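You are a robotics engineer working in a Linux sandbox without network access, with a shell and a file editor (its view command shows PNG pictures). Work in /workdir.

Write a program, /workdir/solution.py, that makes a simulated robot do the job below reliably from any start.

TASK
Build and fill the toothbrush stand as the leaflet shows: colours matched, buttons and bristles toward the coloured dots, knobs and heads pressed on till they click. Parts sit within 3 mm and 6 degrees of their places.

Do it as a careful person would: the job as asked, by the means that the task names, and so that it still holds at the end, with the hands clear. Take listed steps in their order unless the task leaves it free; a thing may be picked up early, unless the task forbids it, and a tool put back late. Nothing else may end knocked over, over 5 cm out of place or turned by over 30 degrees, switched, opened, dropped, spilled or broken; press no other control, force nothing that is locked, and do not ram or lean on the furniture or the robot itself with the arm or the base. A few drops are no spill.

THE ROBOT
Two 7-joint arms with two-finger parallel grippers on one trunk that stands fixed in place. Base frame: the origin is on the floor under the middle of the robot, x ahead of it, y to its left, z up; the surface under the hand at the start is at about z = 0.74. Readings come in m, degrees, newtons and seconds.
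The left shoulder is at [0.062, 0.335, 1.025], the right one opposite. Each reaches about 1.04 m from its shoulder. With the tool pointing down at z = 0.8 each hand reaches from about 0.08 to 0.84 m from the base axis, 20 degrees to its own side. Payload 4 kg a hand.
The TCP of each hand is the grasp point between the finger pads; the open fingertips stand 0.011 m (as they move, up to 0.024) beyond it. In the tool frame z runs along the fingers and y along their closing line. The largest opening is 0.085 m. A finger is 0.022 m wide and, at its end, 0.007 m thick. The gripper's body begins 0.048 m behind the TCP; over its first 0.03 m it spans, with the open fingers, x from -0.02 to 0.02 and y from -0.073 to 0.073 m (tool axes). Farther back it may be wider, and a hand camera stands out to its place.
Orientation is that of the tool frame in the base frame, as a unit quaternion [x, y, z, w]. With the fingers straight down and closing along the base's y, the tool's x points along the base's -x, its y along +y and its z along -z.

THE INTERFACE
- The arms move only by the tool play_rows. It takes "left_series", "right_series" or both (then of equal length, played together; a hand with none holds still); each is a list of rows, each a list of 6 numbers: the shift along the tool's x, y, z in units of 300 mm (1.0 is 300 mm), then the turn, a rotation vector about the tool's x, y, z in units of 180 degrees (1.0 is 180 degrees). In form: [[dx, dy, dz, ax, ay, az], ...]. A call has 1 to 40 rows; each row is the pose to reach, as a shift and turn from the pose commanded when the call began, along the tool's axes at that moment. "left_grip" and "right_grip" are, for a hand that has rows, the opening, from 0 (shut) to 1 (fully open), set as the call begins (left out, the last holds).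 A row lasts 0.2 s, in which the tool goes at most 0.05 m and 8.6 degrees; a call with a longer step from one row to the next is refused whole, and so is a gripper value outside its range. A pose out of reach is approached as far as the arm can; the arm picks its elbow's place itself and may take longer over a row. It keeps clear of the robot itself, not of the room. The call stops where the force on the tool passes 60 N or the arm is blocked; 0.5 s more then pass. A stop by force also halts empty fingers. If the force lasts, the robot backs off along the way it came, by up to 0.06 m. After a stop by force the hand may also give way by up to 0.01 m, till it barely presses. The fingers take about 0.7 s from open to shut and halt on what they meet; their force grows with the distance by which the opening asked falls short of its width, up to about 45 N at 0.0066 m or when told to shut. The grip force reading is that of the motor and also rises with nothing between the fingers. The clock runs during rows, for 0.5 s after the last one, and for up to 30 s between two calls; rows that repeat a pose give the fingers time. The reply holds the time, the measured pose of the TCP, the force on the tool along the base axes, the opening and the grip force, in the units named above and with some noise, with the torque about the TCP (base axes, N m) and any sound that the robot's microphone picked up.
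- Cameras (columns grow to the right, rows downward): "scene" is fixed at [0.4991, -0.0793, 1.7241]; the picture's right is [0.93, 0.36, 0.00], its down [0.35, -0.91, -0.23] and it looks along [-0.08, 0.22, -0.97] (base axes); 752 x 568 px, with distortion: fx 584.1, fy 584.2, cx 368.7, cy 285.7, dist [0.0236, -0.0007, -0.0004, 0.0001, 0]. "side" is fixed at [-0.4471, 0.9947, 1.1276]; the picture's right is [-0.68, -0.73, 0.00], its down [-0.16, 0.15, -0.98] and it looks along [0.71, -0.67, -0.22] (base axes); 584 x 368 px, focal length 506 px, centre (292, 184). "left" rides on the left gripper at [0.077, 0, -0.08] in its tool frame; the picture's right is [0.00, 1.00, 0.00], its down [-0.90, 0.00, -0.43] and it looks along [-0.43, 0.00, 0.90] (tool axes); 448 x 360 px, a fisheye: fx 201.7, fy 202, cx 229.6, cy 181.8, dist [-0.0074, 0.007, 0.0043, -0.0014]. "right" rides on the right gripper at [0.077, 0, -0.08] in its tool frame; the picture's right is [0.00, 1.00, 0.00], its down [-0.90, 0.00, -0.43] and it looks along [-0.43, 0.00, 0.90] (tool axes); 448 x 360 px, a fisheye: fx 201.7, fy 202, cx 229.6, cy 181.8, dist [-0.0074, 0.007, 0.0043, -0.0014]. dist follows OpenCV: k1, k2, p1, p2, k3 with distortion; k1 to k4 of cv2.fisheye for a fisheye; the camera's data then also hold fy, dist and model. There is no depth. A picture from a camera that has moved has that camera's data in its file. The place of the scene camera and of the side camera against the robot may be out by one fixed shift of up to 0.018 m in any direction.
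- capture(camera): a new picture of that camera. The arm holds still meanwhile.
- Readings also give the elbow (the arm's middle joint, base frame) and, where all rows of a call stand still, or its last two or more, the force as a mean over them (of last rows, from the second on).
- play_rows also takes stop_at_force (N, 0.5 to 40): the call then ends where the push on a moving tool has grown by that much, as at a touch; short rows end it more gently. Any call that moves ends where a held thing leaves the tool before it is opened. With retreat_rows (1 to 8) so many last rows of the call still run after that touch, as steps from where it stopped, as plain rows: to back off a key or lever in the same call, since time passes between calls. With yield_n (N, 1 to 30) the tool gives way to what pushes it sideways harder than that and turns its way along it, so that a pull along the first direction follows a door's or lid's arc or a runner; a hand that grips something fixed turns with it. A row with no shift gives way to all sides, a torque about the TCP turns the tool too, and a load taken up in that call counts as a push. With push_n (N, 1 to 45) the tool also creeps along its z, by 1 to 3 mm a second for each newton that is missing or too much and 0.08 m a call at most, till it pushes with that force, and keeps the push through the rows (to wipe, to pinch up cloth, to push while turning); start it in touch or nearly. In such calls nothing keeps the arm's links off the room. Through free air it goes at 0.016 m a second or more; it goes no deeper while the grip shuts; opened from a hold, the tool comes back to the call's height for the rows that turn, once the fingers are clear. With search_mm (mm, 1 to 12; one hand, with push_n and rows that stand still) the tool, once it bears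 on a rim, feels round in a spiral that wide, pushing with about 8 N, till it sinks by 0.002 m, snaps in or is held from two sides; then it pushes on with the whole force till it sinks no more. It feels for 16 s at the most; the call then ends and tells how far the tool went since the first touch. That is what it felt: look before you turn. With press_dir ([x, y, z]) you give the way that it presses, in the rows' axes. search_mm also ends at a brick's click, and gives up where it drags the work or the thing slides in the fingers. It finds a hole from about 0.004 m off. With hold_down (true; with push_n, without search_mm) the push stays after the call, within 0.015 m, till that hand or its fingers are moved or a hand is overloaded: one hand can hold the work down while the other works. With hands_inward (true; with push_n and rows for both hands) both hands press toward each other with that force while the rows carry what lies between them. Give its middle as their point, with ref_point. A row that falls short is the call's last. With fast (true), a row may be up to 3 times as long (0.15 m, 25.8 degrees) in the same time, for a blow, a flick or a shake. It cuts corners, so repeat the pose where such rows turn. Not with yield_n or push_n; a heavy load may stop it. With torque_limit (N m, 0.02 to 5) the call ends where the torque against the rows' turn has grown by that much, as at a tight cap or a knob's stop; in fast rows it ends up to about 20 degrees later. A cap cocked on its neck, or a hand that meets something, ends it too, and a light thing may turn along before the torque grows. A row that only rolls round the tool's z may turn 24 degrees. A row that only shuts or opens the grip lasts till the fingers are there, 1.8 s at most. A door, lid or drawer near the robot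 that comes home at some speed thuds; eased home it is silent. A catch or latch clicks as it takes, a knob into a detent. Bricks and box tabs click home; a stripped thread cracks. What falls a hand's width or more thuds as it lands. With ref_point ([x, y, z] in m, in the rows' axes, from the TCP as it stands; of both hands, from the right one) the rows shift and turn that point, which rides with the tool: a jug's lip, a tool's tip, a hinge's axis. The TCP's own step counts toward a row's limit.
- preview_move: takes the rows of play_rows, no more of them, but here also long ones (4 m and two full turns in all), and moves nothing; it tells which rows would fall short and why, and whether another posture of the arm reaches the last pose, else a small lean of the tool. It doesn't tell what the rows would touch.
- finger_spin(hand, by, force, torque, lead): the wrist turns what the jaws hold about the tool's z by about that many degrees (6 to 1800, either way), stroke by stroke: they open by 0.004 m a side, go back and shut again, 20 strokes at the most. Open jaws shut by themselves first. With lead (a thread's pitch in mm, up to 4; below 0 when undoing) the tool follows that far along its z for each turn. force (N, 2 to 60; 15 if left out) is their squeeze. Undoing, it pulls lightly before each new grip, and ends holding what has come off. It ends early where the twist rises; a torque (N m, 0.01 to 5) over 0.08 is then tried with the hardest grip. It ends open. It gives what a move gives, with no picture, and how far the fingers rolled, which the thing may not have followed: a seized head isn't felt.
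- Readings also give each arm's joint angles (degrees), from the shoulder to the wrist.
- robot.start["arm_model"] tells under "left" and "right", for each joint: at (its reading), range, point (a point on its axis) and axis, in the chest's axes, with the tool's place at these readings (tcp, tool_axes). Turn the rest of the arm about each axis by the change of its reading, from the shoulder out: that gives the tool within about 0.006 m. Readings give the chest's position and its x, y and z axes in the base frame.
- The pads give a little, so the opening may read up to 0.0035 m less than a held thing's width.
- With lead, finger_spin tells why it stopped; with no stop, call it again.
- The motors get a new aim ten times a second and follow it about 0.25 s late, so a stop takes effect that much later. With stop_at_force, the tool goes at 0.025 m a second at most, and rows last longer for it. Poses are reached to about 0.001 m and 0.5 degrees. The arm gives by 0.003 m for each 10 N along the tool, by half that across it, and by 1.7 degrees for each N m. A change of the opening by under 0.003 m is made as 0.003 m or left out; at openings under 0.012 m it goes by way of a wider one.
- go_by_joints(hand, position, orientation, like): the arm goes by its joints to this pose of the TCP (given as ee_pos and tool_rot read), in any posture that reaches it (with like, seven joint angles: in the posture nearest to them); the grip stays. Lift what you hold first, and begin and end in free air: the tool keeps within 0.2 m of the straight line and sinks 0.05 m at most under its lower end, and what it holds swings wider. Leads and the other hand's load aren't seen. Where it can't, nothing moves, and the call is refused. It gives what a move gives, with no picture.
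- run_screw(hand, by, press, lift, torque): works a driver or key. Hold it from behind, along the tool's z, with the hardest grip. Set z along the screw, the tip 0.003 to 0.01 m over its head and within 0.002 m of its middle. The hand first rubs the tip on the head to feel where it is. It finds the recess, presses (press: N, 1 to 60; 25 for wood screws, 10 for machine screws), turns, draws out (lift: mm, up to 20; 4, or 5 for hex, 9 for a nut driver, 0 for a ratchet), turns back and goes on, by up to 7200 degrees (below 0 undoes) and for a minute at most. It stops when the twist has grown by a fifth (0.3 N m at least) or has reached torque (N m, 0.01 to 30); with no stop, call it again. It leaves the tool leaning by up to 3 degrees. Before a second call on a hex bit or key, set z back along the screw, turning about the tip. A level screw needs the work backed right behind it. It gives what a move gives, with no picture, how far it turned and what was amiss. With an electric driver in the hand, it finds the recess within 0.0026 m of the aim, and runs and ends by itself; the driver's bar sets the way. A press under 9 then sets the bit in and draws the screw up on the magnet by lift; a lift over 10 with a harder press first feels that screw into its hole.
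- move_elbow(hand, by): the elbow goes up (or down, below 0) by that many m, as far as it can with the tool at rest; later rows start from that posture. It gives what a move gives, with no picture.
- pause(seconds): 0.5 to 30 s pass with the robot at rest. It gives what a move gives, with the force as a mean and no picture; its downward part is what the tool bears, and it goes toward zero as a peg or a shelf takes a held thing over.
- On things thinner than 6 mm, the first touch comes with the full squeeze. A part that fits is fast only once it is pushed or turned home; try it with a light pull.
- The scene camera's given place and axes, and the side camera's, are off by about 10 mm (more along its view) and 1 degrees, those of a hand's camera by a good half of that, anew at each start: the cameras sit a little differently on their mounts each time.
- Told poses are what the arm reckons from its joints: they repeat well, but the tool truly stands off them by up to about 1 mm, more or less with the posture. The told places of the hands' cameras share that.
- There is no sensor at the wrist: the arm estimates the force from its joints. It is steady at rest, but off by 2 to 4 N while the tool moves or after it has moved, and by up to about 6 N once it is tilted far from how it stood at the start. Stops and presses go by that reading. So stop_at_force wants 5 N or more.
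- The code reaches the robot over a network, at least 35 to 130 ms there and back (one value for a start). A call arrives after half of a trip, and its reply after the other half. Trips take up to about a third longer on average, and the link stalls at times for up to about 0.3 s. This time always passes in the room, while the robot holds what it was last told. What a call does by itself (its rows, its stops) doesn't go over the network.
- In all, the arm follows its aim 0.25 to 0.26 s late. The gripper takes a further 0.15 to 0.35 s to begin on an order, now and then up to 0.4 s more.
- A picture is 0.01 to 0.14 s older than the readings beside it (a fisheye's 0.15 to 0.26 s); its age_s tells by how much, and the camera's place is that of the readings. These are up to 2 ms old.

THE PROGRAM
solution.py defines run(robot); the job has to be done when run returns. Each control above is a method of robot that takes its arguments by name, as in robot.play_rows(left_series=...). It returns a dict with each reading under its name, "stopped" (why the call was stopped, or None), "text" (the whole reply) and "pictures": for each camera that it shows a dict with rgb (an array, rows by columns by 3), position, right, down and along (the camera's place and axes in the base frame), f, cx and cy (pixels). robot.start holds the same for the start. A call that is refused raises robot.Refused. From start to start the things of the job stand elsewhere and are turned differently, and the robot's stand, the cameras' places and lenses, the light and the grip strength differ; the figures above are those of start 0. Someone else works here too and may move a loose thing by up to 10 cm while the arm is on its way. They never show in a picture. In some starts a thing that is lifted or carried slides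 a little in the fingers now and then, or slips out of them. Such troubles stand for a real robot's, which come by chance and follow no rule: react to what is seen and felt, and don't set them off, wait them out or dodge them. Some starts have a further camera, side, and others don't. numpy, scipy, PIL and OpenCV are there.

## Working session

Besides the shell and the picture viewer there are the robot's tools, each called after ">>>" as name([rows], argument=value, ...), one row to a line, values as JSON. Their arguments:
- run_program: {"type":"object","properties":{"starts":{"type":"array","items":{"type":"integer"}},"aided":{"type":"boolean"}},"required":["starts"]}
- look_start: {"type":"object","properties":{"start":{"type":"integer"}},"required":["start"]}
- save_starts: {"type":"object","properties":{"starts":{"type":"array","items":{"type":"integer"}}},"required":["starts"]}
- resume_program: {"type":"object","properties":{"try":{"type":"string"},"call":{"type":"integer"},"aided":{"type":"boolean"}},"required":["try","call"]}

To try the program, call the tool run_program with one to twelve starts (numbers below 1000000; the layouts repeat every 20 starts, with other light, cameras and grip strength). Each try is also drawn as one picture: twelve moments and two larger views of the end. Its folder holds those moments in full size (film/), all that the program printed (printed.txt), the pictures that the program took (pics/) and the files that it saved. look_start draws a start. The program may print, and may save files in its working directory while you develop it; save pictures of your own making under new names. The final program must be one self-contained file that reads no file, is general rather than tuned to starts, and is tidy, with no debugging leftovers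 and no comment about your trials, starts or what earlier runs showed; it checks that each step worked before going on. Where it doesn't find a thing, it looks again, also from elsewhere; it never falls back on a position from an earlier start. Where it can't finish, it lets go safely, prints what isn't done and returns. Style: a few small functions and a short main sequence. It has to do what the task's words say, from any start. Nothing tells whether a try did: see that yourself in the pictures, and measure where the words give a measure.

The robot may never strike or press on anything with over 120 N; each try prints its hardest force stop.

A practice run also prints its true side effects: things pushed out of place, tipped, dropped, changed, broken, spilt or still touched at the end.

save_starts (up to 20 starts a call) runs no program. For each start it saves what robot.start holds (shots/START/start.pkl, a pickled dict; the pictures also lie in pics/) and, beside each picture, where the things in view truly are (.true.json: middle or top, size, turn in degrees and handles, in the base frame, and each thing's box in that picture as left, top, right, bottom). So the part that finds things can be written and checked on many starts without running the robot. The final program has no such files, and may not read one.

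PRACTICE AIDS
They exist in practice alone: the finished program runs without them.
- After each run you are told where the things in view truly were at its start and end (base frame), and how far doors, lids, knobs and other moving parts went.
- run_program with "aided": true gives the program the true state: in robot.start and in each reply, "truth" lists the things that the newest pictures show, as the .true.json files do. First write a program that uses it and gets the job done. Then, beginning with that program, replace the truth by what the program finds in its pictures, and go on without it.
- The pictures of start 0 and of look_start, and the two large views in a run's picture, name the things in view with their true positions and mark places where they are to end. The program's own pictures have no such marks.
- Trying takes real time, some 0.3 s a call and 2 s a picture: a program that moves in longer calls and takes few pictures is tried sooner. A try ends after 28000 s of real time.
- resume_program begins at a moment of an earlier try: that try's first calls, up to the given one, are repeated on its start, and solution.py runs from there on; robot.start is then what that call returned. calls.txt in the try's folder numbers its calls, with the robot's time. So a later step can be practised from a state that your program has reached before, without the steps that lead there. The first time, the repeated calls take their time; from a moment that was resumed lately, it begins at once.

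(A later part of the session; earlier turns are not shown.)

```bash
cd /workdir && ls && wc -l src/*.py && cat src/a_head.py src/e_arm.py
```

```text
__pycache__
build.py
calib.pkl
dev.py
devlib.py
e1.py
e2.py
e3.py
e4.py
e5.py
e6.py
e7.py
ed.py
geo.py
h.pkl
kin.py
lg
main.py
mech.py
mont.py
mount0l.npy
mount0r.npy
o1
o2
off.py
pics
runs
shots
solution.py
src
src_ctx7_start
start0
syn.pkl
syn.py
t1.py
t10.py
t11.py
t12.py
t13.py
t14.py
t15.py
t16.py
t17.py
t18.py
t1l.py
t2.py
t20.py
t21.py
t22.py
t23.py
t24.py
t25.py
t26.py
t27.py
t28.py
t29.py
t3.py
t30.py
t31.py
t32.py
t33.py
t34.py
t35.py
t36.py
t37.py
t4.py
t40.py
t42.py
t43.py
t44.py
t45.py
t46.py
t5.py
t50.py
t51.py
t52.py
t53.py
t6.py
t7.py
t8.py
t9.py
truth.py
v
wrap.py
   90 src/a_head.py
  241 src/b_view.py
   91 src/c_base.py
  229 src/d_parts.py
  189 src/e_arm.py
  206 src/f_bench.py
  259 src/g_job.py
 1305 total
"""Build and fill the toothbrush stand, guided by the two hand cameras."""
import itertools
from collections import namedtuple
from contextlib import contextmanager

import cv2
import numpy as np
from numpy.linalg import inv, norm
from scipy.optimize import least_squares
from scipy.spatial import cKDTree
from scipy.spatial.transform import Rotation

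MM = 1e-3
TABLE = 0.74
UP = np.array([0.0, 0.0, 1.0])
STANDING = np.eye(4)
COLOURS = ("red", "green", "blue", "purple")
# Middle and half width of each hue in degrees, and its least saturation.
HUES = {"red": (2, 20, 0.3), "wood": (36, 13, 0.2), "yellow": (52, 9, 0.45), "green": (118, 42, 0.2),
        "teal": (178, 25, 0.25), "blue": (222, 22, 0.25), "purple": (270, 28, 0.2)}


class Trouble(Exception):
    """A step did not work."""


class Blocked(Trouble):
    """No hand can take a part to where it is to go."""


# ------------------------------------------------------------------ geometry
# A pose is a 4 x 4 matrix. Angles are in degrees.

def wrap(angle, period=360):
    return (angle + period / 2) % period - period / 2


def unit(v):
    return v / (norm(v, axis=-1, keepdims=True) + 1e-12)


def bearing(v):
    return np.degrees(np.arctan2(v[1], v[0]))


def rigid(position, rotation):
    pose = np.eye(4)
    pose[:3, :3], pose[:3, 3] = rotation.as_matrix(), position
    return pose


def upright(position=(0, 0, 0), yaw=0):
    return rigid(position, Rotation.from_euler("z", yaw, degrees=True))


def raised(pose, by):
    return upright(by * UP) @ pose


def nudged(pose, x, pivot):
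    """The pose after a shift x[:3] and a turn x[3:] in the axes of the pivot."""
    return pivot @ rigid(x[:3], Rotation.from_rotvec(x[3:], degrees=True)) @ inv(pivot) @ pose


def apply(pose, points):
    return points @ pose[:3, :3].T + pose[:3, 3]


def spot_of(pose):
    return pose[:3, 3]


def yaw_of(pose):
    return bearing(pose[:3, 0])


def tilt_of(pose):
    """0 for a thing that stands, 90 for one that lies and 180 for one that is upside down."""
    return 90 * round(1 - pose[2, 2])


def chunks(rows, most=8000):
    return np.array_split(rows, len(rows) // most + 1)


def grid(middle, half, step):
    x, y = (np.linspace(-h, h, round(2 * h / step) + 1) for h in np.broadcast_to(half, 2))
    return np.stack(np.broadcast_arrays(x[:, None], y, 0.0), -1).reshape(-1, 3) + middle


# ------------------------------------------------------------------ the arms
# An aim is the TCP's place and its yaw, lean and roll from pointing straight down.

DOWN = Rotation.from_quat([0, 1, 0, 0])
PARK_JOINTS = [-12.5, 2, 0, 94.5, 0, 83.5, 122.5]
JOINT_GIVE = np.array([1.13e-3, 1.13e-3, 1.13e-3, 1.7e-3, 0, 0, 0])  # rad for each N m
UPPER_ARM, FOREARM, WRIST_BEND = 0.421, 0.315, 115
SPANS = (0.245, 0.728)  # from the shoulder to the wrist
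ERROR_MOST = np.array([0.008, 0.008, 0.008, 1, 1, 1])
LOOSE_TOP, HIGH = TABLE + 0.115, TABLE + 0.32


def hand_pose(aim):
    return rigid(aim[:3], Rotation.from_euler("ZYX", aim[3:], degrees=True) * DOWN)


def wrist_of(hand):
    return spot_of(hand) - 0.309 * hand[:3, 2]


def headroom(spots, tops, hang, reach=0.1):
    """For each spot the TCP's height at which the hand, and what hangs from it, clear everything."""
    away = np.maximum(norm(spots[:, None, :2] - tops[:, :2], axis=2) - reach, 0)
    return np.maximum((tops[:, 2] - 2 * away).max(1), LOOSE_TOP) + 0.015 + hang


def clearance(hand, opening, points):
    """The least distance between the hand's bulk and the points."""
    x0, x1, _, y1, z0, z1 = hand_boxes(opening).T
    x, y, z = apply(inv(hand), points).T[..., None] / MM
    outside = np.maximum([np.maximum(x0 - x, x - x1), abs(y) - y1, np.maximum(z0 - z, z - z1)], 0)
    return norm(outside, axis=0).min(initial=100) * MM


class Arm:
    def __init__(self, robot, side):
        self.robot, self.side, self.sign = robot, side, 1 if side == "left" else -1
        self.shoulder = np.array([0.06, 0.33 * self.sign, 1.025])
        self.home = np.array([0.38, 0.4 * self.sign, 1.1, 70 * self.sign, 0, 0])
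        self.reply, self.aim, self.calls = robot.start, self.home, 0
        self.aim = self.aim_for(self.pose())
        self.mount, self.gains, self.clicked, self.border = np.zeros(6), None, False, np.inf

    def reading(self, name):
        return self.reply[f"{self.side}_{name}"]

    def pose(self):
        return rigid(self.reading("ee_pos"), Rotation.from_quat(self.reading("tool_rot")))

    def holds(self):
        return self.reading("width") > 0.006 and self.reading("grasp_force") > 4

    def aim_for(self, hand):
        """The aim for a pose, with the yaw that lies within the wrist's range."""
        angles = (Rotation.from_matrix(hand[:3, :3]) * DOWN).as_euler("ZYX", degrees=True)
        middle = 0.9 * (bearing(wrist_of(hand) - self.shoulder) + 180 * self.sign) + 0.1 * self.aim[3]
        return np.r_[spot_of(hand), middle + wrap(angles[0] - middle), angles[1:]]

    def leeway(self, hand):
        """About how far the hand can go from this pose: toward the shoulder, away from it and to the arm's own side."""
        wrist = wrist_of(hand) - self.shoulder
        span = norm(wrist)
        slope = np.arcsin(wrist[2] / span) - np.arccos(np.clip((span ** 2 + FOREARM ** 2 - UPPER_ARM ** 2) / (2 * span * FOREARM), -1, 1))
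        bend = np.degrees(np.arccos((np.cos(slope) * unit(wrist * [1, 1, 0]) + np.sin(slope) * UP) @ hand[:3, 2]))
        return min(span - SPANS[0], 0.003 * (bend - 10)), min(SPANS[1] - span, 0.003 * (WRIST_BEND - bend)), self.border - self.sign * wrist_of(hand)[1]

    def within_reach(self, aim):
        """The aim, shifted and turned as far as it takes for the arm to get there with ease."""
        aim = np.array(aim, float)
        for _ in range(3):
            away = (wrist_of(hand_pose(aim)) - self.shoulder)[:2]
            outward, inward, across = np.maximum(0.015 - np.array(self.leeway(hand_pose(aim))), 0)
            aim[:2] += unit(away) * (outward - inward) - [0, self.sign * across]
            aim[3] = np.clip(aim[3], *(bearing(away) + 180 * self.sign + np.array([-165, 165])))
        return aim

    def error(self):
        error = self.aim_for(self.pose()) - self.aim
        return np.r_[error[:3], wrap(error[3:])]

    def order(self, control, **arguments):
        try:
            return getattr(self.robot, control)(**arguments)
        except self.robot.Refused as refusal:
            raise Trouble(f"{control} is refused: {refusal}") from refusal

    def play(self, waypoints, opening=None, **options):
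        """Go through the waypoints. Rows count from the commanded pose, so its estimate is kept up to date."""
        aims = []
        for a, b in zip([self.aim, *waypoints], waypoints):
            count = int(max(norm(b[:3] - a[:3]) / 0.04, norm(b[3:] - a[3:]) / 7.5)) + 1
            aims += list(np.linspace(a, b, count + 1)[1:])
        if opening is not None:
            options[f"{self.side}_grip"] = min(1.0, opening / 0.085)
        for chunk in chunks(aims, 22):
            steps = [inv(hand_pose(self.aim)) @ hand_pose(aim) for aim in chunk]
            rows = [[*spot_of(step) / 0.3, *Rotation.from_matrix(step[:3, :3]).as_rotvec() / np.pi] for step in steps]
            self.reply, self.aim = self.order("play_rows", **{f"{self.side}_series": rows}, **options), chunk[-1]
            self.clicked |= "snap" in self.reply["text"]
            if self.reply["stopped"] or "out of reach" in self.reply["text"]:
                self.aim, self.calls = self.aim + self.error(), 1
                if "left the tool" in self.reply["text"] and opening is None:
                    raise Trouble("it slipped out of the fingers")
                return
            if not options:
                self.calls += 1
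                self.aim = self.aim + max(0.15, 1 / self.calls) * np.clip(self.error(), -ERROR_MOST, ERROR_MOST)

    def go(self, *waypoints):
        """Move through free air."""
        self.play(waypoints)
        if self.reply["stopped"] or norm(spot_of(self.pose()) - waypoints[-1][:3]) > 0.008:
            raise Trouble(f"the {self.side} hand did not arrive: {self.reply['stopped'] or 'out of reach'}")

    def travel(self, hand, tops, hang=0.026, reach=0.1):
        """Go up, over everything on the way, and down to the pose; the way bends to stay within reach."""
        start, end = self.aim, self.aim_for(hand)
        reach += np.interp(max(abs(start[4]), abs(end[4])), [25, 45], [0, 0.07])
        path = np.linspace(start, end, int(max(norm(end[:2] - start[:2]) / 0.035, abs(end[3] - start[3]) / 30)) + 2)
        for _ in range(5):
            path = np.array([path[0], *map(self.within_reach, path[1:-1]), path[-1]])
            heights = np.maximum(headroom(path, tops, hang, reach), path[:, 2])
            path[:, 2] = np.minimum(np.maximum.accumulate(heights), np.maximum.accumulate(heights[::-1])[::-1])
        self.go(*path, end)

    def rise(self, height):
        self.play([np.r_[self.aim[:2], max(self.aim[2], height), self.aim[3:]]])

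    def feel(self, hand, step=0.005):
        """Go slowly toward the pose until something is touched; returns by how much the hand stays above it."""
        end = self.aim_for(hand)
        self.play(np.linspace(self.aim, end, int(norm(end[:3] - self.aim[:3]) / step) + 2)[1:], stop_at_force=7)
        return self.pose()[2, 3] - hand[2, 3]

    def grip(self, opening):
        self.play([self.aim], opening)

    def give(self):
        """How the TCP shifts and turns for each newton that pushes it up."""
        model = self.robot.start["arm_model"][self.side]
        frame, axes, points = np.eye(4), [], []
        for axis, point, angle in zip(model["axis"], model["point"], np.subtract(self.reading("joint angles"), model["at"])):
            axes.append(frame[:3, :3] @ axis)
            points.append(apply(frame, np.array(point)))
            frame = frame @ nudged(np.eye(4), np.r_[0, 0, 0, np.multiply(axis, angle)], upright(point))
        jacobian = np.hstack([np.cross(axes, apply(frame, np.array(model["tcp"])) - points), axes]).T
        give = (jacobian * JOINT_GIVE) @ jacobian[2] + [0, 0, 0.3e-3, 0, 0, 0]
        return np.r_[give[:3], np.degrees(give[3:])]

    def press(self, most):
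        """Press straight down, harder and harder, until something clicks. The aim leans against the arm's give."""
        start, give = self.pose(), self.give()
        for force in [*range(10, most + 1, 5), 0]:
            if force == 0 or not self.clicked:
                hand = raised(start, self.pose()[2, 3] - start[2, 3])
                self.play([self.aim_for(nudged(hand, -give * force, upright(spot_of(hand))))], stop_at_force=40)

    def park(self):
        """Rise, go to the arm's own side and straighten its posture."""
        self.rise(HIGH)
        orientation = Rotation.from_matrix(hand_pose(self.home)[:3, :3]).as_quat()
        self.reply = self.order("go_by_joints", hand=self.side, position=list(self.home[:3]),
                                orientation=list(orientation), like=PARK_JOINTS)
        self.aim, self.calls = self.home, 3

    def look(self):
        self.reply = self.robot.pause(seconds=0.5)
        picture = self.robot.capture(camera=self.side)["pictures"][self.side]
        if self.gains is None:
            self.gains = white_balance(picture)
        return View(picture, self.mount, self.gains, self.pose(), self.reading("width"))

    def look_from(self, x, y, z, yaw=0, lean=0):
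        """Take a picture from there; the yaw counts toward the arm's own side and grows if the wrist needs it."""
        least = self.sign * bearing([x, y] - self.shoulder[:2]) + 20
        self.play([np.array([x, y, z, self.sign * max(yaw, least), lean, 0])])
        return self.look()

    def strain(self, hand, opening, points, height):
        """How awkward a pose and the rise from it to that height are; infinite where they cannot be done."""
        room = min(*self.leeway(hand), *self.leeway(raised(hand, height - hand[2, 3])), self.sign * hand[1, 3] + 0.24)
        gap = clearance(hand, opening, points) if room > 0 else 0
        if gap < 0.001:
            return np.inf
        twist = abs(wrap(yaw_of(hand) + 180 - bearing(wrist_of(hand) - self.shoulder)))
        least = np.interp(hand[2, 2], [-0.85, -0.7], [20, 80])
        return 0.02 / min(room + 0.003, 0.08) + 0.02 / min(gap, 0.02) + max(0, least - twist) / 5
```

```bash
cd /workdir && cat src/d_parts.py
```

```text
# ------------------------------------------------------------------ the parts
# Each in its own frame, in mm: origin in the middle of its foot, z up, its face toward -x.
#
# steps: its bulk as (radius, height) pairs. rest, rack: the heights of its foot and of its rack at the start.
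# pinch, depth: the pads take it at that height, so far beyond the TCP. width: between the pads.
# grips: the hand's yaws that suit it. period: the turn after which it is as good as before.
# seat: the height of its foot over the base's top. lead: how far above the seat it first meets the stand.
# slack: so near to its seat it is surely on its way in.

Kind = namedtuple("Kind", "steps rest rack pinch depth width grips period seat lead slack")
ANY = range(-180, 180, 15)
KINDS = {
    "cup": Kind([(19, 22)], 0, 0, 17.5, 19, 38, ANY, 15, -10, 10, 5),
    "post": Kind([(14, 82), (6, 104)], 4, 14, 67, 9, 22, (-180, -90, 0, 90), 90, -10, 10, 5),
    "rail": Kind([(147, 10)], 0, 0, 7, 19, 44, (-90, 90), 180, 72, 22, 5),
    "knob": Kind([(13, 21)], 0, 0, 13, 18, 26, ANY, 15, 82, 12, 7),
    "handle": Kind([(13, 118), (11, 133), (8, 141), (2, 158)], 4, 34, 106, 16, 26, range(-40, 41, 10), 360, -5.5, 88, 5),
    "head": Kind([(10, 75)], 9, 8, 68, 4, 13.5, (0, 180), 360, 134.5, 18, 11),
    "beaker": Kind([(28, 72)], 0, 0, 70, 8, 55, ANY, 15, -10, 10, 5),
    "timer": Kind([(15, 80)], 0, 0, 74, -4, 30, ANY, 15, -10, 10, 5),
    "tube": Kind([(20, 110)], 0, 0, 105, -7, 35, (0, 180), 360, -10, 10, 5),
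}
TIGHT_GRIPS = {"handle": (-150, -120, -90, -65, 65, 90, 120, 150, 180), "head": (-90, 90)}  # for lack of room
LEANS, FALLEN_LEANS = range(-40, 41, 8), (-158, -135, -115, -95, -85, -65, -45, 45, 65, 85, 95, 115, 135, 158, 180)
FINGERTIPS = np.array([[-11, 0, 23], [11, 0, 23]]) * MM

# The cones that it is made of, the main one first: a colour (None for its own), and the radius and height at each end.
PROFILES = {
    "cup": [(None, 18.3, 0, 19, 22)],
    "post": [("wood", 12, 12, 12, 82), ("wood", 6, 84, 6, 104)],
    "knob": [("white", 13, 0, 13, 19)],
    "handle": [(None, 12.7, 14, 11.7, 132), (None, 12.4, 0, 12.4, 7), ("white", 10.6, 132, 8, 140), ("white", 2.2, 145, 2.2, 157)],
    "head": [(None, 7, 0, 3.3, 50), ("white", 6.5, 60, 6.5, 73)],
    "beaker": [("white", 24.9, 0, 27.5, 72)],
    "timer": [("yellow", 14.8, 0, 14.8, 12), ("yellow", 14.8, 68, 14.8, 80)],
    "tube": [("teal", 13.6, 0, 13.6, 19), ("white", 17, 65, 20.3, 110)],
}


class Part:
    def __init__(self, name, colour=None):
        self.name, self.colour, self.kind = name, colour, KINDS[name]
        self.length = self.kind.steps[-1][1]
        self.pose = self.site = self.hold = None  # hold: its pose in the frame of the hand that has it
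        self.placed, self.loose, self.tried = False, name in ("knob", "head"), []

    def __str__(self):
        return f"{self.colour} {self.name}" if self.colour else self.name

    def grip(self, yaw=0, lean=0):
        """The hand's pose in its frame; leaning past a right angle, it takes the foot. A head is thicker toward its bristles."""
        height = self.kind.pinch if abs(lean) < 90 else self.length - self.kind.pinch
        middle = np.array([-2.8 * (self.name == "head" and yaw % 180 == 90), 0, height]) * MM
        return hand_pose([*middle, yaw, lean, 0]) @ upright([0, 0, -self.kind.depth * MM])

    def bulk(self, pose=None):
        """Points on its upper surface and round its foot."""
        pose = self.pose if pose is None else pose
        if self.name == "rail":
            return apply(pose, grid([0, 0, 10], (22, 145), 10) * MM)
        steps = [(self.kind.steps[0][0], 0), *self.kind.steps]
        return posed(np.vstack([ring(r * share, h, count=int(4 + r * share)) for r, h in steps for share in (0.4, 1)]), pose)[0]

    def probes(self):
        colour = self.colour
        return {
            "cup": rod_probes(colour, 14, 24, 3, 19) + end_probes(colour, 14, 24, 22) + end_probes(colour, -14, -24, 0),
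            "post": rod_probes("wood", 5, 18, 62, 78) + rod_probes("wood", 0, 13, 100) + end_probes("wood", 0, 12, 102),
            "rail": ([("wood", (16 * side, y, 10), (30 * side, y, 10)) for y in (-135, -52, 52, 135) for side in (-1, 1)]
                     + [("wood", (x, 139 * side, 10), (x, 153 * side, 10)) for x in (-12, 12) for side in (-1, 1)]
                     + [("wood", (0, y + 26 * np.sign(y), 10), (0, y, 10)) for y in STATIONS]),
            "knob": disc_probes("white", 8, 19, 18),
            "handle": (rod_probes(colour, 7, 18, 45, 65, 85, 105) + rod_probes("white", 5, 14, 137)
                       + [(colour, (-12, y, 124), (0, y, 140)) for y in (-3, 3)]),
            "head": rod_probes(colour, 1, 10, 5, 14, 24) + end_probes(colour, -2, -11, 0) + rod_probes("white", 2, 14, 70),
            "beaker": disc_probes("white", 26, 32, 72, 10) + disc_probes("white", 26, 20, 72, 10),
            "timer": disc_probes("yellow", 10, 21, 80) + end_probes("yellow", -10, -20, 2),
            "tube": (rod_probes("teal", 8, 19, 8, 30) + end_probes("teal", -9, -19, 1) + rod_probes("white", 0, 27, 70, 95)
                     + [("red", (-13, y, 18), (-9, y, 60)) for y in (-4, 4)]),
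        }[self.name]

    def likeness(self, view, poses):
        """How well the picture shows its colours at each of these poses."""
        return contrast(view, self.probes(), poses, self.name != "rail")[0]

    def body(self, eye):
        """The outline that does not depend on the way it faces."""
        return np.vstack({
            "cup": lambda: [ring(19, 22), ring(15.6, 22), arc(eye, 18.3, 0)],
            "post": lambda: [ring(4.6, 104, count=12), flanks(eye, (6, 88), (6, 102))],
            "rail": lambda: [ring(14, 10, (0, y), count=16) for y in STATIONS] + [rectangle(22, 145, 10, 10)],
            "knob": lambda: [arc(eye, 13, 0), arc(eye, -11.3, 19, 10), flanks(eye, (13.2, 0), (13.2, 15))],
            "handle": lambda: [flanks(eye, (12.4, 40), (12.5, 80), (12.75, 105), (10.6, 132)), arc(eye, 10.6, 132),
                               arc(eye, -8, 140), flanks(eye, (2.2, 145), (2.2, 157)), arc(eye, -2.2, 157.3, 3)],
            "head": lambda: [flanks(eye, (6.8, 2), (6, 20), (3.4, 45)), arc(eye, 6.8, 0)],
            "beaker": lambda: [ring(27.5, 72), ring(24.3, 72), arc(eye, 24.9, 0), flanks(eye, (24.9, 0), (27, 60))],
            "timer": lambda: [ring(14.8, 80), arc(eye, 14.8, 68), arc(eye, 14.8, 12.5), arc(eye, 14.8, 0)],
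            "tube": lambda: [arc(eye, 13.6, 0, 14), arc(eye, 13.6, 19), flanks(eye, (13.6, 0), (13.6, 16))],
        }[self.name]())

    def marks(self, eye):
        """The rest of the outline, as far as it is seen from eye: what tells the way it faces, and a held foot."""
        far = -np.sign(eye[0])
        rows = [np.empty((0, 6))]
        if self.name == "post":
            rows += [rectangle(10.5, 10.5, 82, 4)]
            for side in (upright(yaw=yaw) for yaw in range(0, 360, 90)):
                if apply(inv(side), eye)[0] > 14:
                    edges = [line((10.5, y, 12), (10.5, y, 82), 5) for y in (-10.5, 10.5)]
                    edges += [line((10.5, y - 1, 12), (10.5, y + 1, 12), 2) for y in (-8.7, 8.7)]
                    edges += [line((7, -6, 0), (7, 6, 0), 6)] * (self.hold is not None)
                    rows += [np.vstack(edges) @ np.kron(np.eye(2), side[:3, :3].T)]
        if self.name == "handle" and abs(wrap(bearing(eye) - 180)) < 65:
            rows += [badge(-12.4, 113.5, 5.2, count=12)]
        if self.name == "handle" and self.hold is not None:
            rows += [arc(eye, 12.4, 6.5), arc(eye, 12.4, 13.8), flanks(eye, (12.3, 16), (12.4, 40))]
        if self.name == "head":
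            rows += [badge(-11.3, 66.3, 6.5, 90 * -far, 150, 5), badge(4.3, 66.3, 6.5, 90 * far, 150, 5)]
            lean = unit(eye[1:] - [0, 66.3]) @ [[0, 6.5], [-6.5, 0]]
            rows += [line((-11.3, y, 66.3 + z), (4.3, y, 66.3 + z), 5) for y, z in (lean, -lean)]
        if self.name == "tube":
            rows += [line((1.4 * far, -22, 113), (1.4 * far, 22, 113), 12)]
            rows += [line((0, 20.3 * side, 104), (0, 18.5 * side, 78), 4) for side in (-1, 1)]
        return np.vstack(rows)

    def outline(self, eye):
        return np.vstack([self.body(eye), self.marks(eye)])

    def stance(self, tilt, heading=0):
        """Its pose when it rests with that tilt on a level surface, with the middle of its main cone over the origin."""
        _, radius, low, _, high = PROFILES[self.name][0]
        height = {0: (low + high) / 2, 90: radius, 180: self.length - (low + high) / 2}[tilt]
        return rigid(height * MM * UP, Rotation.from_euler("ZY", [heading, tilt], degrees=True)) @ upright(-(low + high) / 2 * MM * UP)

    def ground(self, pose):
        """The height of what it rests on."""
        return pose[2, 3] - (self.stance(tilt_of(pose))[2, 3] if tilt_of(pose) else 0)

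    def hands(self, pose, fallen):
        """By yaw and lean, the poses of a hand that holds it there with its jaws level and its fingertips off the ground."""
        yaws, leans = (ANY, FALLEN_LEANS) if fallen else ((*self.kind.grips, *TIGHT_GRIPS.get(self.name, ())), LEANS)
        hands = {(yaw, lean): pose @ self.grip(yaw, lean) for yaw in yaws for lean in leans}
        return {angles: raised(hand, max(0, self.ground(pose) + 0.002 - apply(hand, FINGERTIPS)[:, 2].min()))
                for angles, hand in hands.items() if hand[2, 2] < -0.66 and abs(hand[2, 1]) < 0.12}

    def fallen_probes(self, tilt):
        probes = []
        for colour, r0, h0, r1, h1 in PROFILES[self.name]:
            colour = colour or self.colour
            if tilt == 180:
                return disc_probes(colour, 0.7 * r0, r0 + 6, 0) + disc_probes(colour, 9, 0, 0) * (self.name == "knob")
            for radius, height in np.linspace((r0, h0 + 3), (r1, h1 - 3), 2 + (h1 - h0) // 30):
                probes += rod_probes(colour, max(radius - 3, radius / 2), radius + 4, height)
            probes += [(colour, (0, 0, h0 + 4), (0, 0, h0 - 4 - r0 / 2)), (colour, (0, 0, h1 - 4), (0, 0, h1 + 4 + r1 / 2))]
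        return probes

    def fallen_outline(self, eye):
        rows = []
        for _, r0, h0, r1, h1 in PROFILES[self.name]:
            if eye[2] < -np.hypot(*eye[:2]):
                return np.vstack([ring(r0, h0), arc(eye, r1, h1)] + [ring(6, 0)] * (self.name == "knob"))
            rows += [arc(eye, r0, h0, 5), arc(eye, r1, h1, 5), flanks(eye, *np.linspace((r0, h0), (r1, h1), 2 + (h1 - h0) // 30))]
        return np.vstack(rows)


def face(views, part, pose):
    """The pose turned to where the part's marks best fit the pictures."""
    turns = [pose @ upright(yaw=yaw) for yaw in range(0, part.kind.period, 4)]
    if part.name == "handle":
        button = [(part.colour, plain, (-12.4, 0, 113.5)) for plain in ((-11.2, 0, 125), (-12.5, 0, 94))]
        signs = [sum(contrast(view, button, turned[None])[0][0] - 0.2 for view in views
                     if abs(wrap(bearing(spot_of(pose) - view.eye) - yaw_of(turned))) < 60) for turned in turns]
        merits = sum(np.roll(signs, k) * (1 - abs(k) / 10) for k in range(-5, 6))
    else:
        merits = [sum(agreement(view, part.marks(apply(inv(turned), view.eye) / MM), turned[None])[0] for view in views)
                  for turned in turns]
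    pose = turns[np.argmax(merits)]
    if part.name == "tube":
        view = max(views, key=lambda v: abs(unit(apply(inv(pose), v.eye))[0]) / norm(v.eye - spot_of(pose)))
        if (apply(inv(pose), view.eye)[0] < 0) != shows_label(view, pose):
            pose = pose @ upright(yaw=180)
    return pose


def shows_label(view, pose):
    """Whether the side of the tube that is toward the camera bears print."""
    side = np.sign(apply(inv(pose), view.eye)[0])
    patch = np.array([[(side * (110 - h) / 6, y, h) for y in range(-9, 10)] for h in range(64, 92, 2)]) * MM
    light = sample(view.rgb[..., 0], view.project(apply(pose, patch))).mean(1)
    return np.ptp(light - np.linspace(light[0], light[-1], len(light))) > 0.12 * light.max()


def standing(views, part, spots, believed=None, rise=0.1):
    """Where the part may stand at these spots, or about rise mm higher or lower, as (merit, pose) pairs."""
    stances = [STANDING]
    if part.name == "rail":
        spots = spots[rate(views, disc_probes("wood", 6, 45, 10), spots) > 0.15]
        stances = [upright(yaw=yaw) for yaw in range(-90, 90, 3)]
    for pose in best_poses(views, part.probes(), spots, stances, part.name != "rail") + ([] if believed is None else [believed]):
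        scores = [part.likeness(view, pose[None])[0] for view in views]
        best = [views[k] for k in np.argsort(scores)[-3:]]
        pose, support = fit_pose(best, part.body, pose, (3, 3, rise, 0.05, 0.05, 3 if part.name == "rail" else 0.01))
        for _ in range(2 * (part.name in ("post", "handle", "head", "tube"))):
            pose, support = fit_pose(best, part.outline, face(best, part, pose), (2, 2, rise, 0.05, 0.05, 5))
        if support > 0.55 and max(scores) > 0.1:
            yield support + 0.5 * np.mean(np.sort(scores)[-3:]), pose


def fallen(views, part, spots):
    """Where the part may lie or stand upside down at these spots, as (merit, pose) pairs."""
    if part.name not in PROFILES:
        return
    colour, radius = PROFILES[part.name][0][:2]
    spots = spots[rate(views, disc_probes(colour or part.colour, 0, radius + 12, radius), spots) > 0.2]
    choices = [(90, range(start, start + 90, 5)) for start in range(0, 360, 90)] + [(180, [0])] * (part.name in ("cup", "knob"))
    for tilt, headings in choices:
        probes = part.fallen_probes(tilt)
        for pose in best_poses(views, probes, spots, [part.stance(tilt, heading) for heading in headings]):
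            middle = upright(apply(pose, part.length / 2 * MM * UP))
            pose, support = fit_pose(views, part.fallen_outline, pose, (3, 3, 1, 1, 1, 4), middle)
            score = rate(views, probes, np.zeros((1, 3)), pose)[0]
            if support > 0.5 and score > 0.35:
                yield support + 0.5 * score, pose


def likeliest(*choices):
    return max(itertools.chain(*choices), key=lambda choice: choice[0], default=(0, None))[1]
```

```bash
cd /workdir && cat src/f_bench.py
```

```text
# ------------------------------------------------------------------ the bench

# Places to look from: the first on the table, the others from the base and toward the arm's own side.
FIRST_LOOKS = ((0.45, 0.05), (0.4, 0.22), (0.56, 0.22))
CLOSE_LOOKS = ((0.01, 0, 0.96, 0, -5), (0.05, -0.06, 0.875, 0, -10), (0.04, 0.06, 0.875, 15, 0),
               (0.03, 0.05, 0.875, 70, 0), (-0.01, 0.03, 0.875, 130, 0), (0.02, 0, 0.875, 10, -25), (0, 0, 1.06, 0, -10))
WIDE_LOOKS = ((0.1, 0.1, 1.08, 0, -10), (-0.05, 0.2, 1.08, 0, 0), (-0.05, 0.38, 1.08, 0, 0), (0.11, 0.35, 1.08, 0, -5))
OTHER_LOOKS = ((-0.1, 0.03, 1.06, 90, 0), (-0.08, 0.3, 1.06, 120, 0), (0.1, 0.48, 1.06, 90, 0), (0.12, 0.2, 1.08, 70, 0))
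SEARCH_ORDER = ("handle", "head", "rail", "post", "cup", "beaker", "timer", "tube", "knob")

WORK_AREA = (0.3, 0.62)  # half its depth and half its width, round the base
SIGHT = np.linspace([0.077, 0, -0.08], [0.02, 0, -0.007], 10)  # from the camera toward the pads

Plan = namedtuple("Plan", "arm yaw lean grip turn")


def opening_for(kind):
    return (kind.width + (12 if kind.rack else 18)) * MM


class Bench:
    """What is known of the things on the table, and the arms that work there."""

    def __init__(self, robot):
        self.arms = [Arm(robot, side) for side in ("left", "right")]
        self.parts = [Part(name, colour) for name in KINDS for colour in
                      (COLOURS if name in ("cup", "handle", "head") else [None] * (2 if name in ("post", "knob") else 1))]
        self.active = self.base = self.stations = None
        self.leaflet, self.racks = [], []

    def named(self, name):
        return [part for part in self.parts if part.name == name]

    def call(self, arm):
        """Make room for this arm."""
        if self.active not in (None, arm):
            self.active.park()
        self.active = arm

    def tops(self, but=None, racks=True):
        """Points on all that stands on the table."""
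        parts = [part.bulk() for part in self.parts if part is not but and part.pose is not None]
        return np.vstack([apply(self.base, BASE_TOP), *self.leaflet, *parts, *self.racks * racks])

    def hover(self, arm, hand):
        """Stand safely above a pose."""
        tops, aim = self.tops(), arm.aim_for(hand)
        aim[2] = headroom(aim[None], tops, 0.03)[0]
        arm.travel(hand_pose(arm.within_reach(aim)), tops)

    def tour(self, arm, looks):
        self.call(arm)
        arm.rise(HIGH)
        arm.grip(0.085)
        x, y, _ = spot_of(self.base)
        return [arm.look_from(x + dx, y + arm.sign * dy, *rest) for dx, dy, *rest in looks]

    def find_base(self, arm):
        """Find the base by its dots; returns its rough pose."""
        self.call(arm)
        arm.rise(HIGH)
        for x, y in FIRST_LOOKS:
            base = base_in(arm.look_from(x, arm.sign * y, 1.08, 0, -5), [x, arm.sign * y])
            if base is not None:
                return base
        raise Trouble("the base is not found")

    def measure_base(self, arm):
        """Measure the base from close by, and with it this arm's camera."""
        for _ in range(3):
            self.base = self.find_base(arm)
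            views = self.tour(arm, CLOSE_LOOKS)
            measured = calibrate(views, self.base)
            if measured is not None:
                arm.mount, self.base = measured
                arm.border = arm.sign * self.base[1, 3] + WORK_AREA[1]
                self.stations = read_stations(views, self.base)
                return
        raise Trouble("the base does not match its pictures")

    def follow_base(self, view, held=(), guess=None):
        """Measure anew where the stand is; returns whether the picture shows it there."""
        placed = [part for part in self.parts if part.placed]
        marks = BASE_MARKS[view.shows(view.project(posed(BASE_MARKS, self.base)[0]), [*held, *(p.bulk() for p in placed)]) > 0]
        for rail in (part for part in placed if part.name == "rail"):
            points, tangents = posed(rail.body(None), inv(self.base) @ rail.pose)
            marks = np.vstack([marks, np.hstack([points / MM, tangents])])
        base, support = fit_pose([view], lambda eye: marks, self.base if guess is None else guess,
                                 (1.5, 1.5, 0.1, 0.02, 0.02, 0.3), reaches=(4, 2, 1.5))
        if support > 0.45:
            for part in placed:
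                part.pose = base @ inv(self.base) @ part.pose
            self.base = base
        return support > 0.45

    def free_spots(self, part, middle, half):
        """Where the part may stand on the free table, or in its rack, round a spot."""
        spots = grid([*middle[:2], self.base[2, 3] - BASE_HEIGHT + part.kind.rest * MM], half, 0.004)
        room = cKDTree(self.tops(part, racks=False)[:, :2]).query(spots[:, :2])[0]
        return spots[room > np.clip(0.7 * part.kind.steps[0][0], 8, 14) * MM]

    def search(self, part, views, middle, half):
        """Look round a spot for a lost part, which may also stand on a rack, on the rail or on the stand."""
        others = [other for other in self.parts if other is not part and other.pose is not None]
        rails = [other.bulk() for other in others if other.name == "rail"]
        shelves = np.vstack([apply(self.base, BASE_TOP), *self.racks, *rails])
        spots = np.vstack([*(shelves + shift for shift in grid([0, 0, 0], 0.0025, 0.005)), *(spot_of(self.goal(p)) for p in self.parts)])
        spots = np.vstack([self.free_spots(part, middle, half), spots[(abs(spots[:, :2] - middle[:2]) < half).all(1)]])
        for view in views:
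            view.free = view.free_of([other.bulk() for other in others if other.name != "rail"])
        return likeliest(standing(views, part, spots, rise=4), fallen(views, part, spots))

    def look_round(self, part, arm, spot):
        """Look for a lost part from three sides of a spot."""
        self.call(arm)
        arm.rise(HIGH)
        arm.grip(0.085)
        views = []
        for yaw in bearing(spot - arm.shoulder) + arm.sign * np.array([70, 180, 290]):
            x, y, _ = apply(upright(spot, yaw), np.array([-0.11, 0, 0]))
            arm.travel(hand_pose(arm.within_reach([x, y, HIGH, yaw, 0, 0])), self.tops())
            views.append(arm.look())
        part.pose = self.search(part, views, spot, 0.13)

    def seek(self, part):
        """Look over the whole table for a lost part, and then closely at what may be it."""
        for looks in (WIDE_LOOKS, OTHER_LOOKS):
            for arm in sorted(self.arms, key=lambda arm: arm is not self.active):
                guess = self.search(part, self.tour(arm, looks), spot_of(self.base) + [0.06, 0, 0], WORK_AREA)
                if guess is not None:
                    self.look_round(part, self.arms[int(guess[1, 3] < 0)], spot_of(guess))
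                if part.pose is not None:
                    return
        raise Trouble("it is not found")

    def survey(self):
        """Find the base, the leaflet and the parts, and give each part its site."""
        for arm in self.arms:
            arm.park()
        views = []
        for arm in self.arms:
            self.measure_base(arm)
            views += self.tour(arm, WIDE_LOOKS)
        leaflet = find_leaflet(views, self.base)
        if leaflet is not None:
            sheet = [on_leaflet(share, y) for share in np.linspace(0, 1, 21) for y in range(-210, 211, 12)]
            self.leaflet = [apply(leaflet, np.array(sheet) * MM)]
        for part in sorted(self.parts, key=lambda part: SEARCH_ORDER.index(part.name)):
            part.pose = likeliest(standing(views, part, self.free_spots(part, spot_of(self.base) + [0.06, 0, 0], WORK_AREA)))
        found = [part for part in self.parts if part.pose is not None]
        self.racks = [grid(spot_of(part.pose) + (part.kind.rack - part.kind.rest) * MM * UP, 0.024, 0.01) for part in found if part.kind.rack]
        for part in self.parts:
            part.site = (BACK_X, self.stations.get(part.colour, 0))
            if part.name in FRONT_POCKETS:
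                part.site = (FRONT_X, FRONT_POCKETS[part.name][0])
        for name in ("post", "knob"):
            pair = sorted(self.named(name), key=lambda part: 0 if part.pose is None else -part.pose[1, 3])
            for part, y in zip(pair, POST_SITES):
                part.site = (BACK_X, y)

    def goal(self, part):
        return self.base @ upright(np.array([*part.site, part.kind.seat]) * MM)

    def strains(self, part, pose, hands, watch):
        """For each arm and each of these hands, how awkward it is to hold the part at that pose and, if asked, to watch it there."""
        tops, ground, middle = self.tops(part), part.ground(pose), apply(pose, part.kind.pinch * MM * UP)
        height = headroom(middle[None], tops, (part.kind.pinch + part.kind.depth) * MM)[0]
        away = norm(tops[:, :2] - middle[:2], axis=1)
        near = tops[(away > 0.008) & (away < 0.17 + np.maximum(tops[:, 2] - middle[2], 0))]
        columns = np.vstack([near - drop * UP for drop in np.arange(0, 0.25, 0.012)])
        columns = columns[columns[:, 2] > max(ground + 0.012 if ground > TABLE + 0.006 else TABLE, middle[2] - 0.04)]
        screen = cKDTree(columns)
        return {(arm, *angles): arm.strain(hand, opening_for(part.kind), columns, height)
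                + 2 * (watch and screen.query(apply(hand, SIGHT))[0].min() < 0.012)
                for arm in self.arms for angles, hand in hands.items()}

    def plan(self, part, source, spare=None):
        """The easiest way for one hand to take the part to its place, or to a spare one; or None. New ways come first."""
        fallen, goal = tilt_of(source) > 0, self.goal(part) if spare is None else spare
        if fallen and spare is None:
            return None
        hands, ends = part.hands(source, fallen), part.hands(goal, fallen)
        picks, puts = self.strains(part, source, hands, True), self.strains(part, goal, ends, False)
        plans = [(cost + puts[arm, end, lean] + (not fallen) * ((lean / 22) ** 2 + 6 * (yaw not in part.kind.grips))
                  + abs(wrap(end - yaw)) / 900 + 0.2 * (arm is not self.active)
                  + sum(1 / (1 + abs(wrap(yaw - old.yaw)) / 40 + abs(lean - old.lean) / 12) for old in part.tried if old.arm is arm),
                  Plan(arm, yaw, lean, inv(source) @ hands[yaw, lean], end - yaw))
                 for (arm, yaw, lean), cost in picks.items() for end, same in ends
                 if same == lean and (fallen or (end - yaw) % part.kind.period == 0) and cost + puts[arm, end, lean] < np.inf]
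        return min(plans, key=lambda plan: plan[0], default=(0, None))[1]

    def spare_place(self, part):
        """A free place on the table from which the part gets on, more upright if it has fallen and can be turned; or None."""
        spots = grid([0.44, 0, self.base[2, 3] - BASE_HEIGHT], (0.12, 0.44), 0.04)
        others, tilt = cKDTree(self.tops(part)[:, :2]), tilt_of(part.pose)
        spots = spots[peaks(spots, others.query(spots[:, :2])[0], 8, 0.1)]
        for tilt, spot in itertools.product(sorted({max(tilt - 90, 0), tilt}), spots):
            heading = 180 + 50 * np.sign(spot[1])
            place = upright(spot) @ part.stance(tilt, heading) if tilt else upright(spot)
            onward = upright(spot) @ part.stance(tilt - 90, heading) if tilt else None
            if (others.query(part.bulk(place)[:, :2])[0].min() > 0.035 and norm(spot - spot_of(part.pose)) > 0.03
                    and self.plan(part, part.pose, place) and self.plan(part, place, onward)):
                return place
        return None
```

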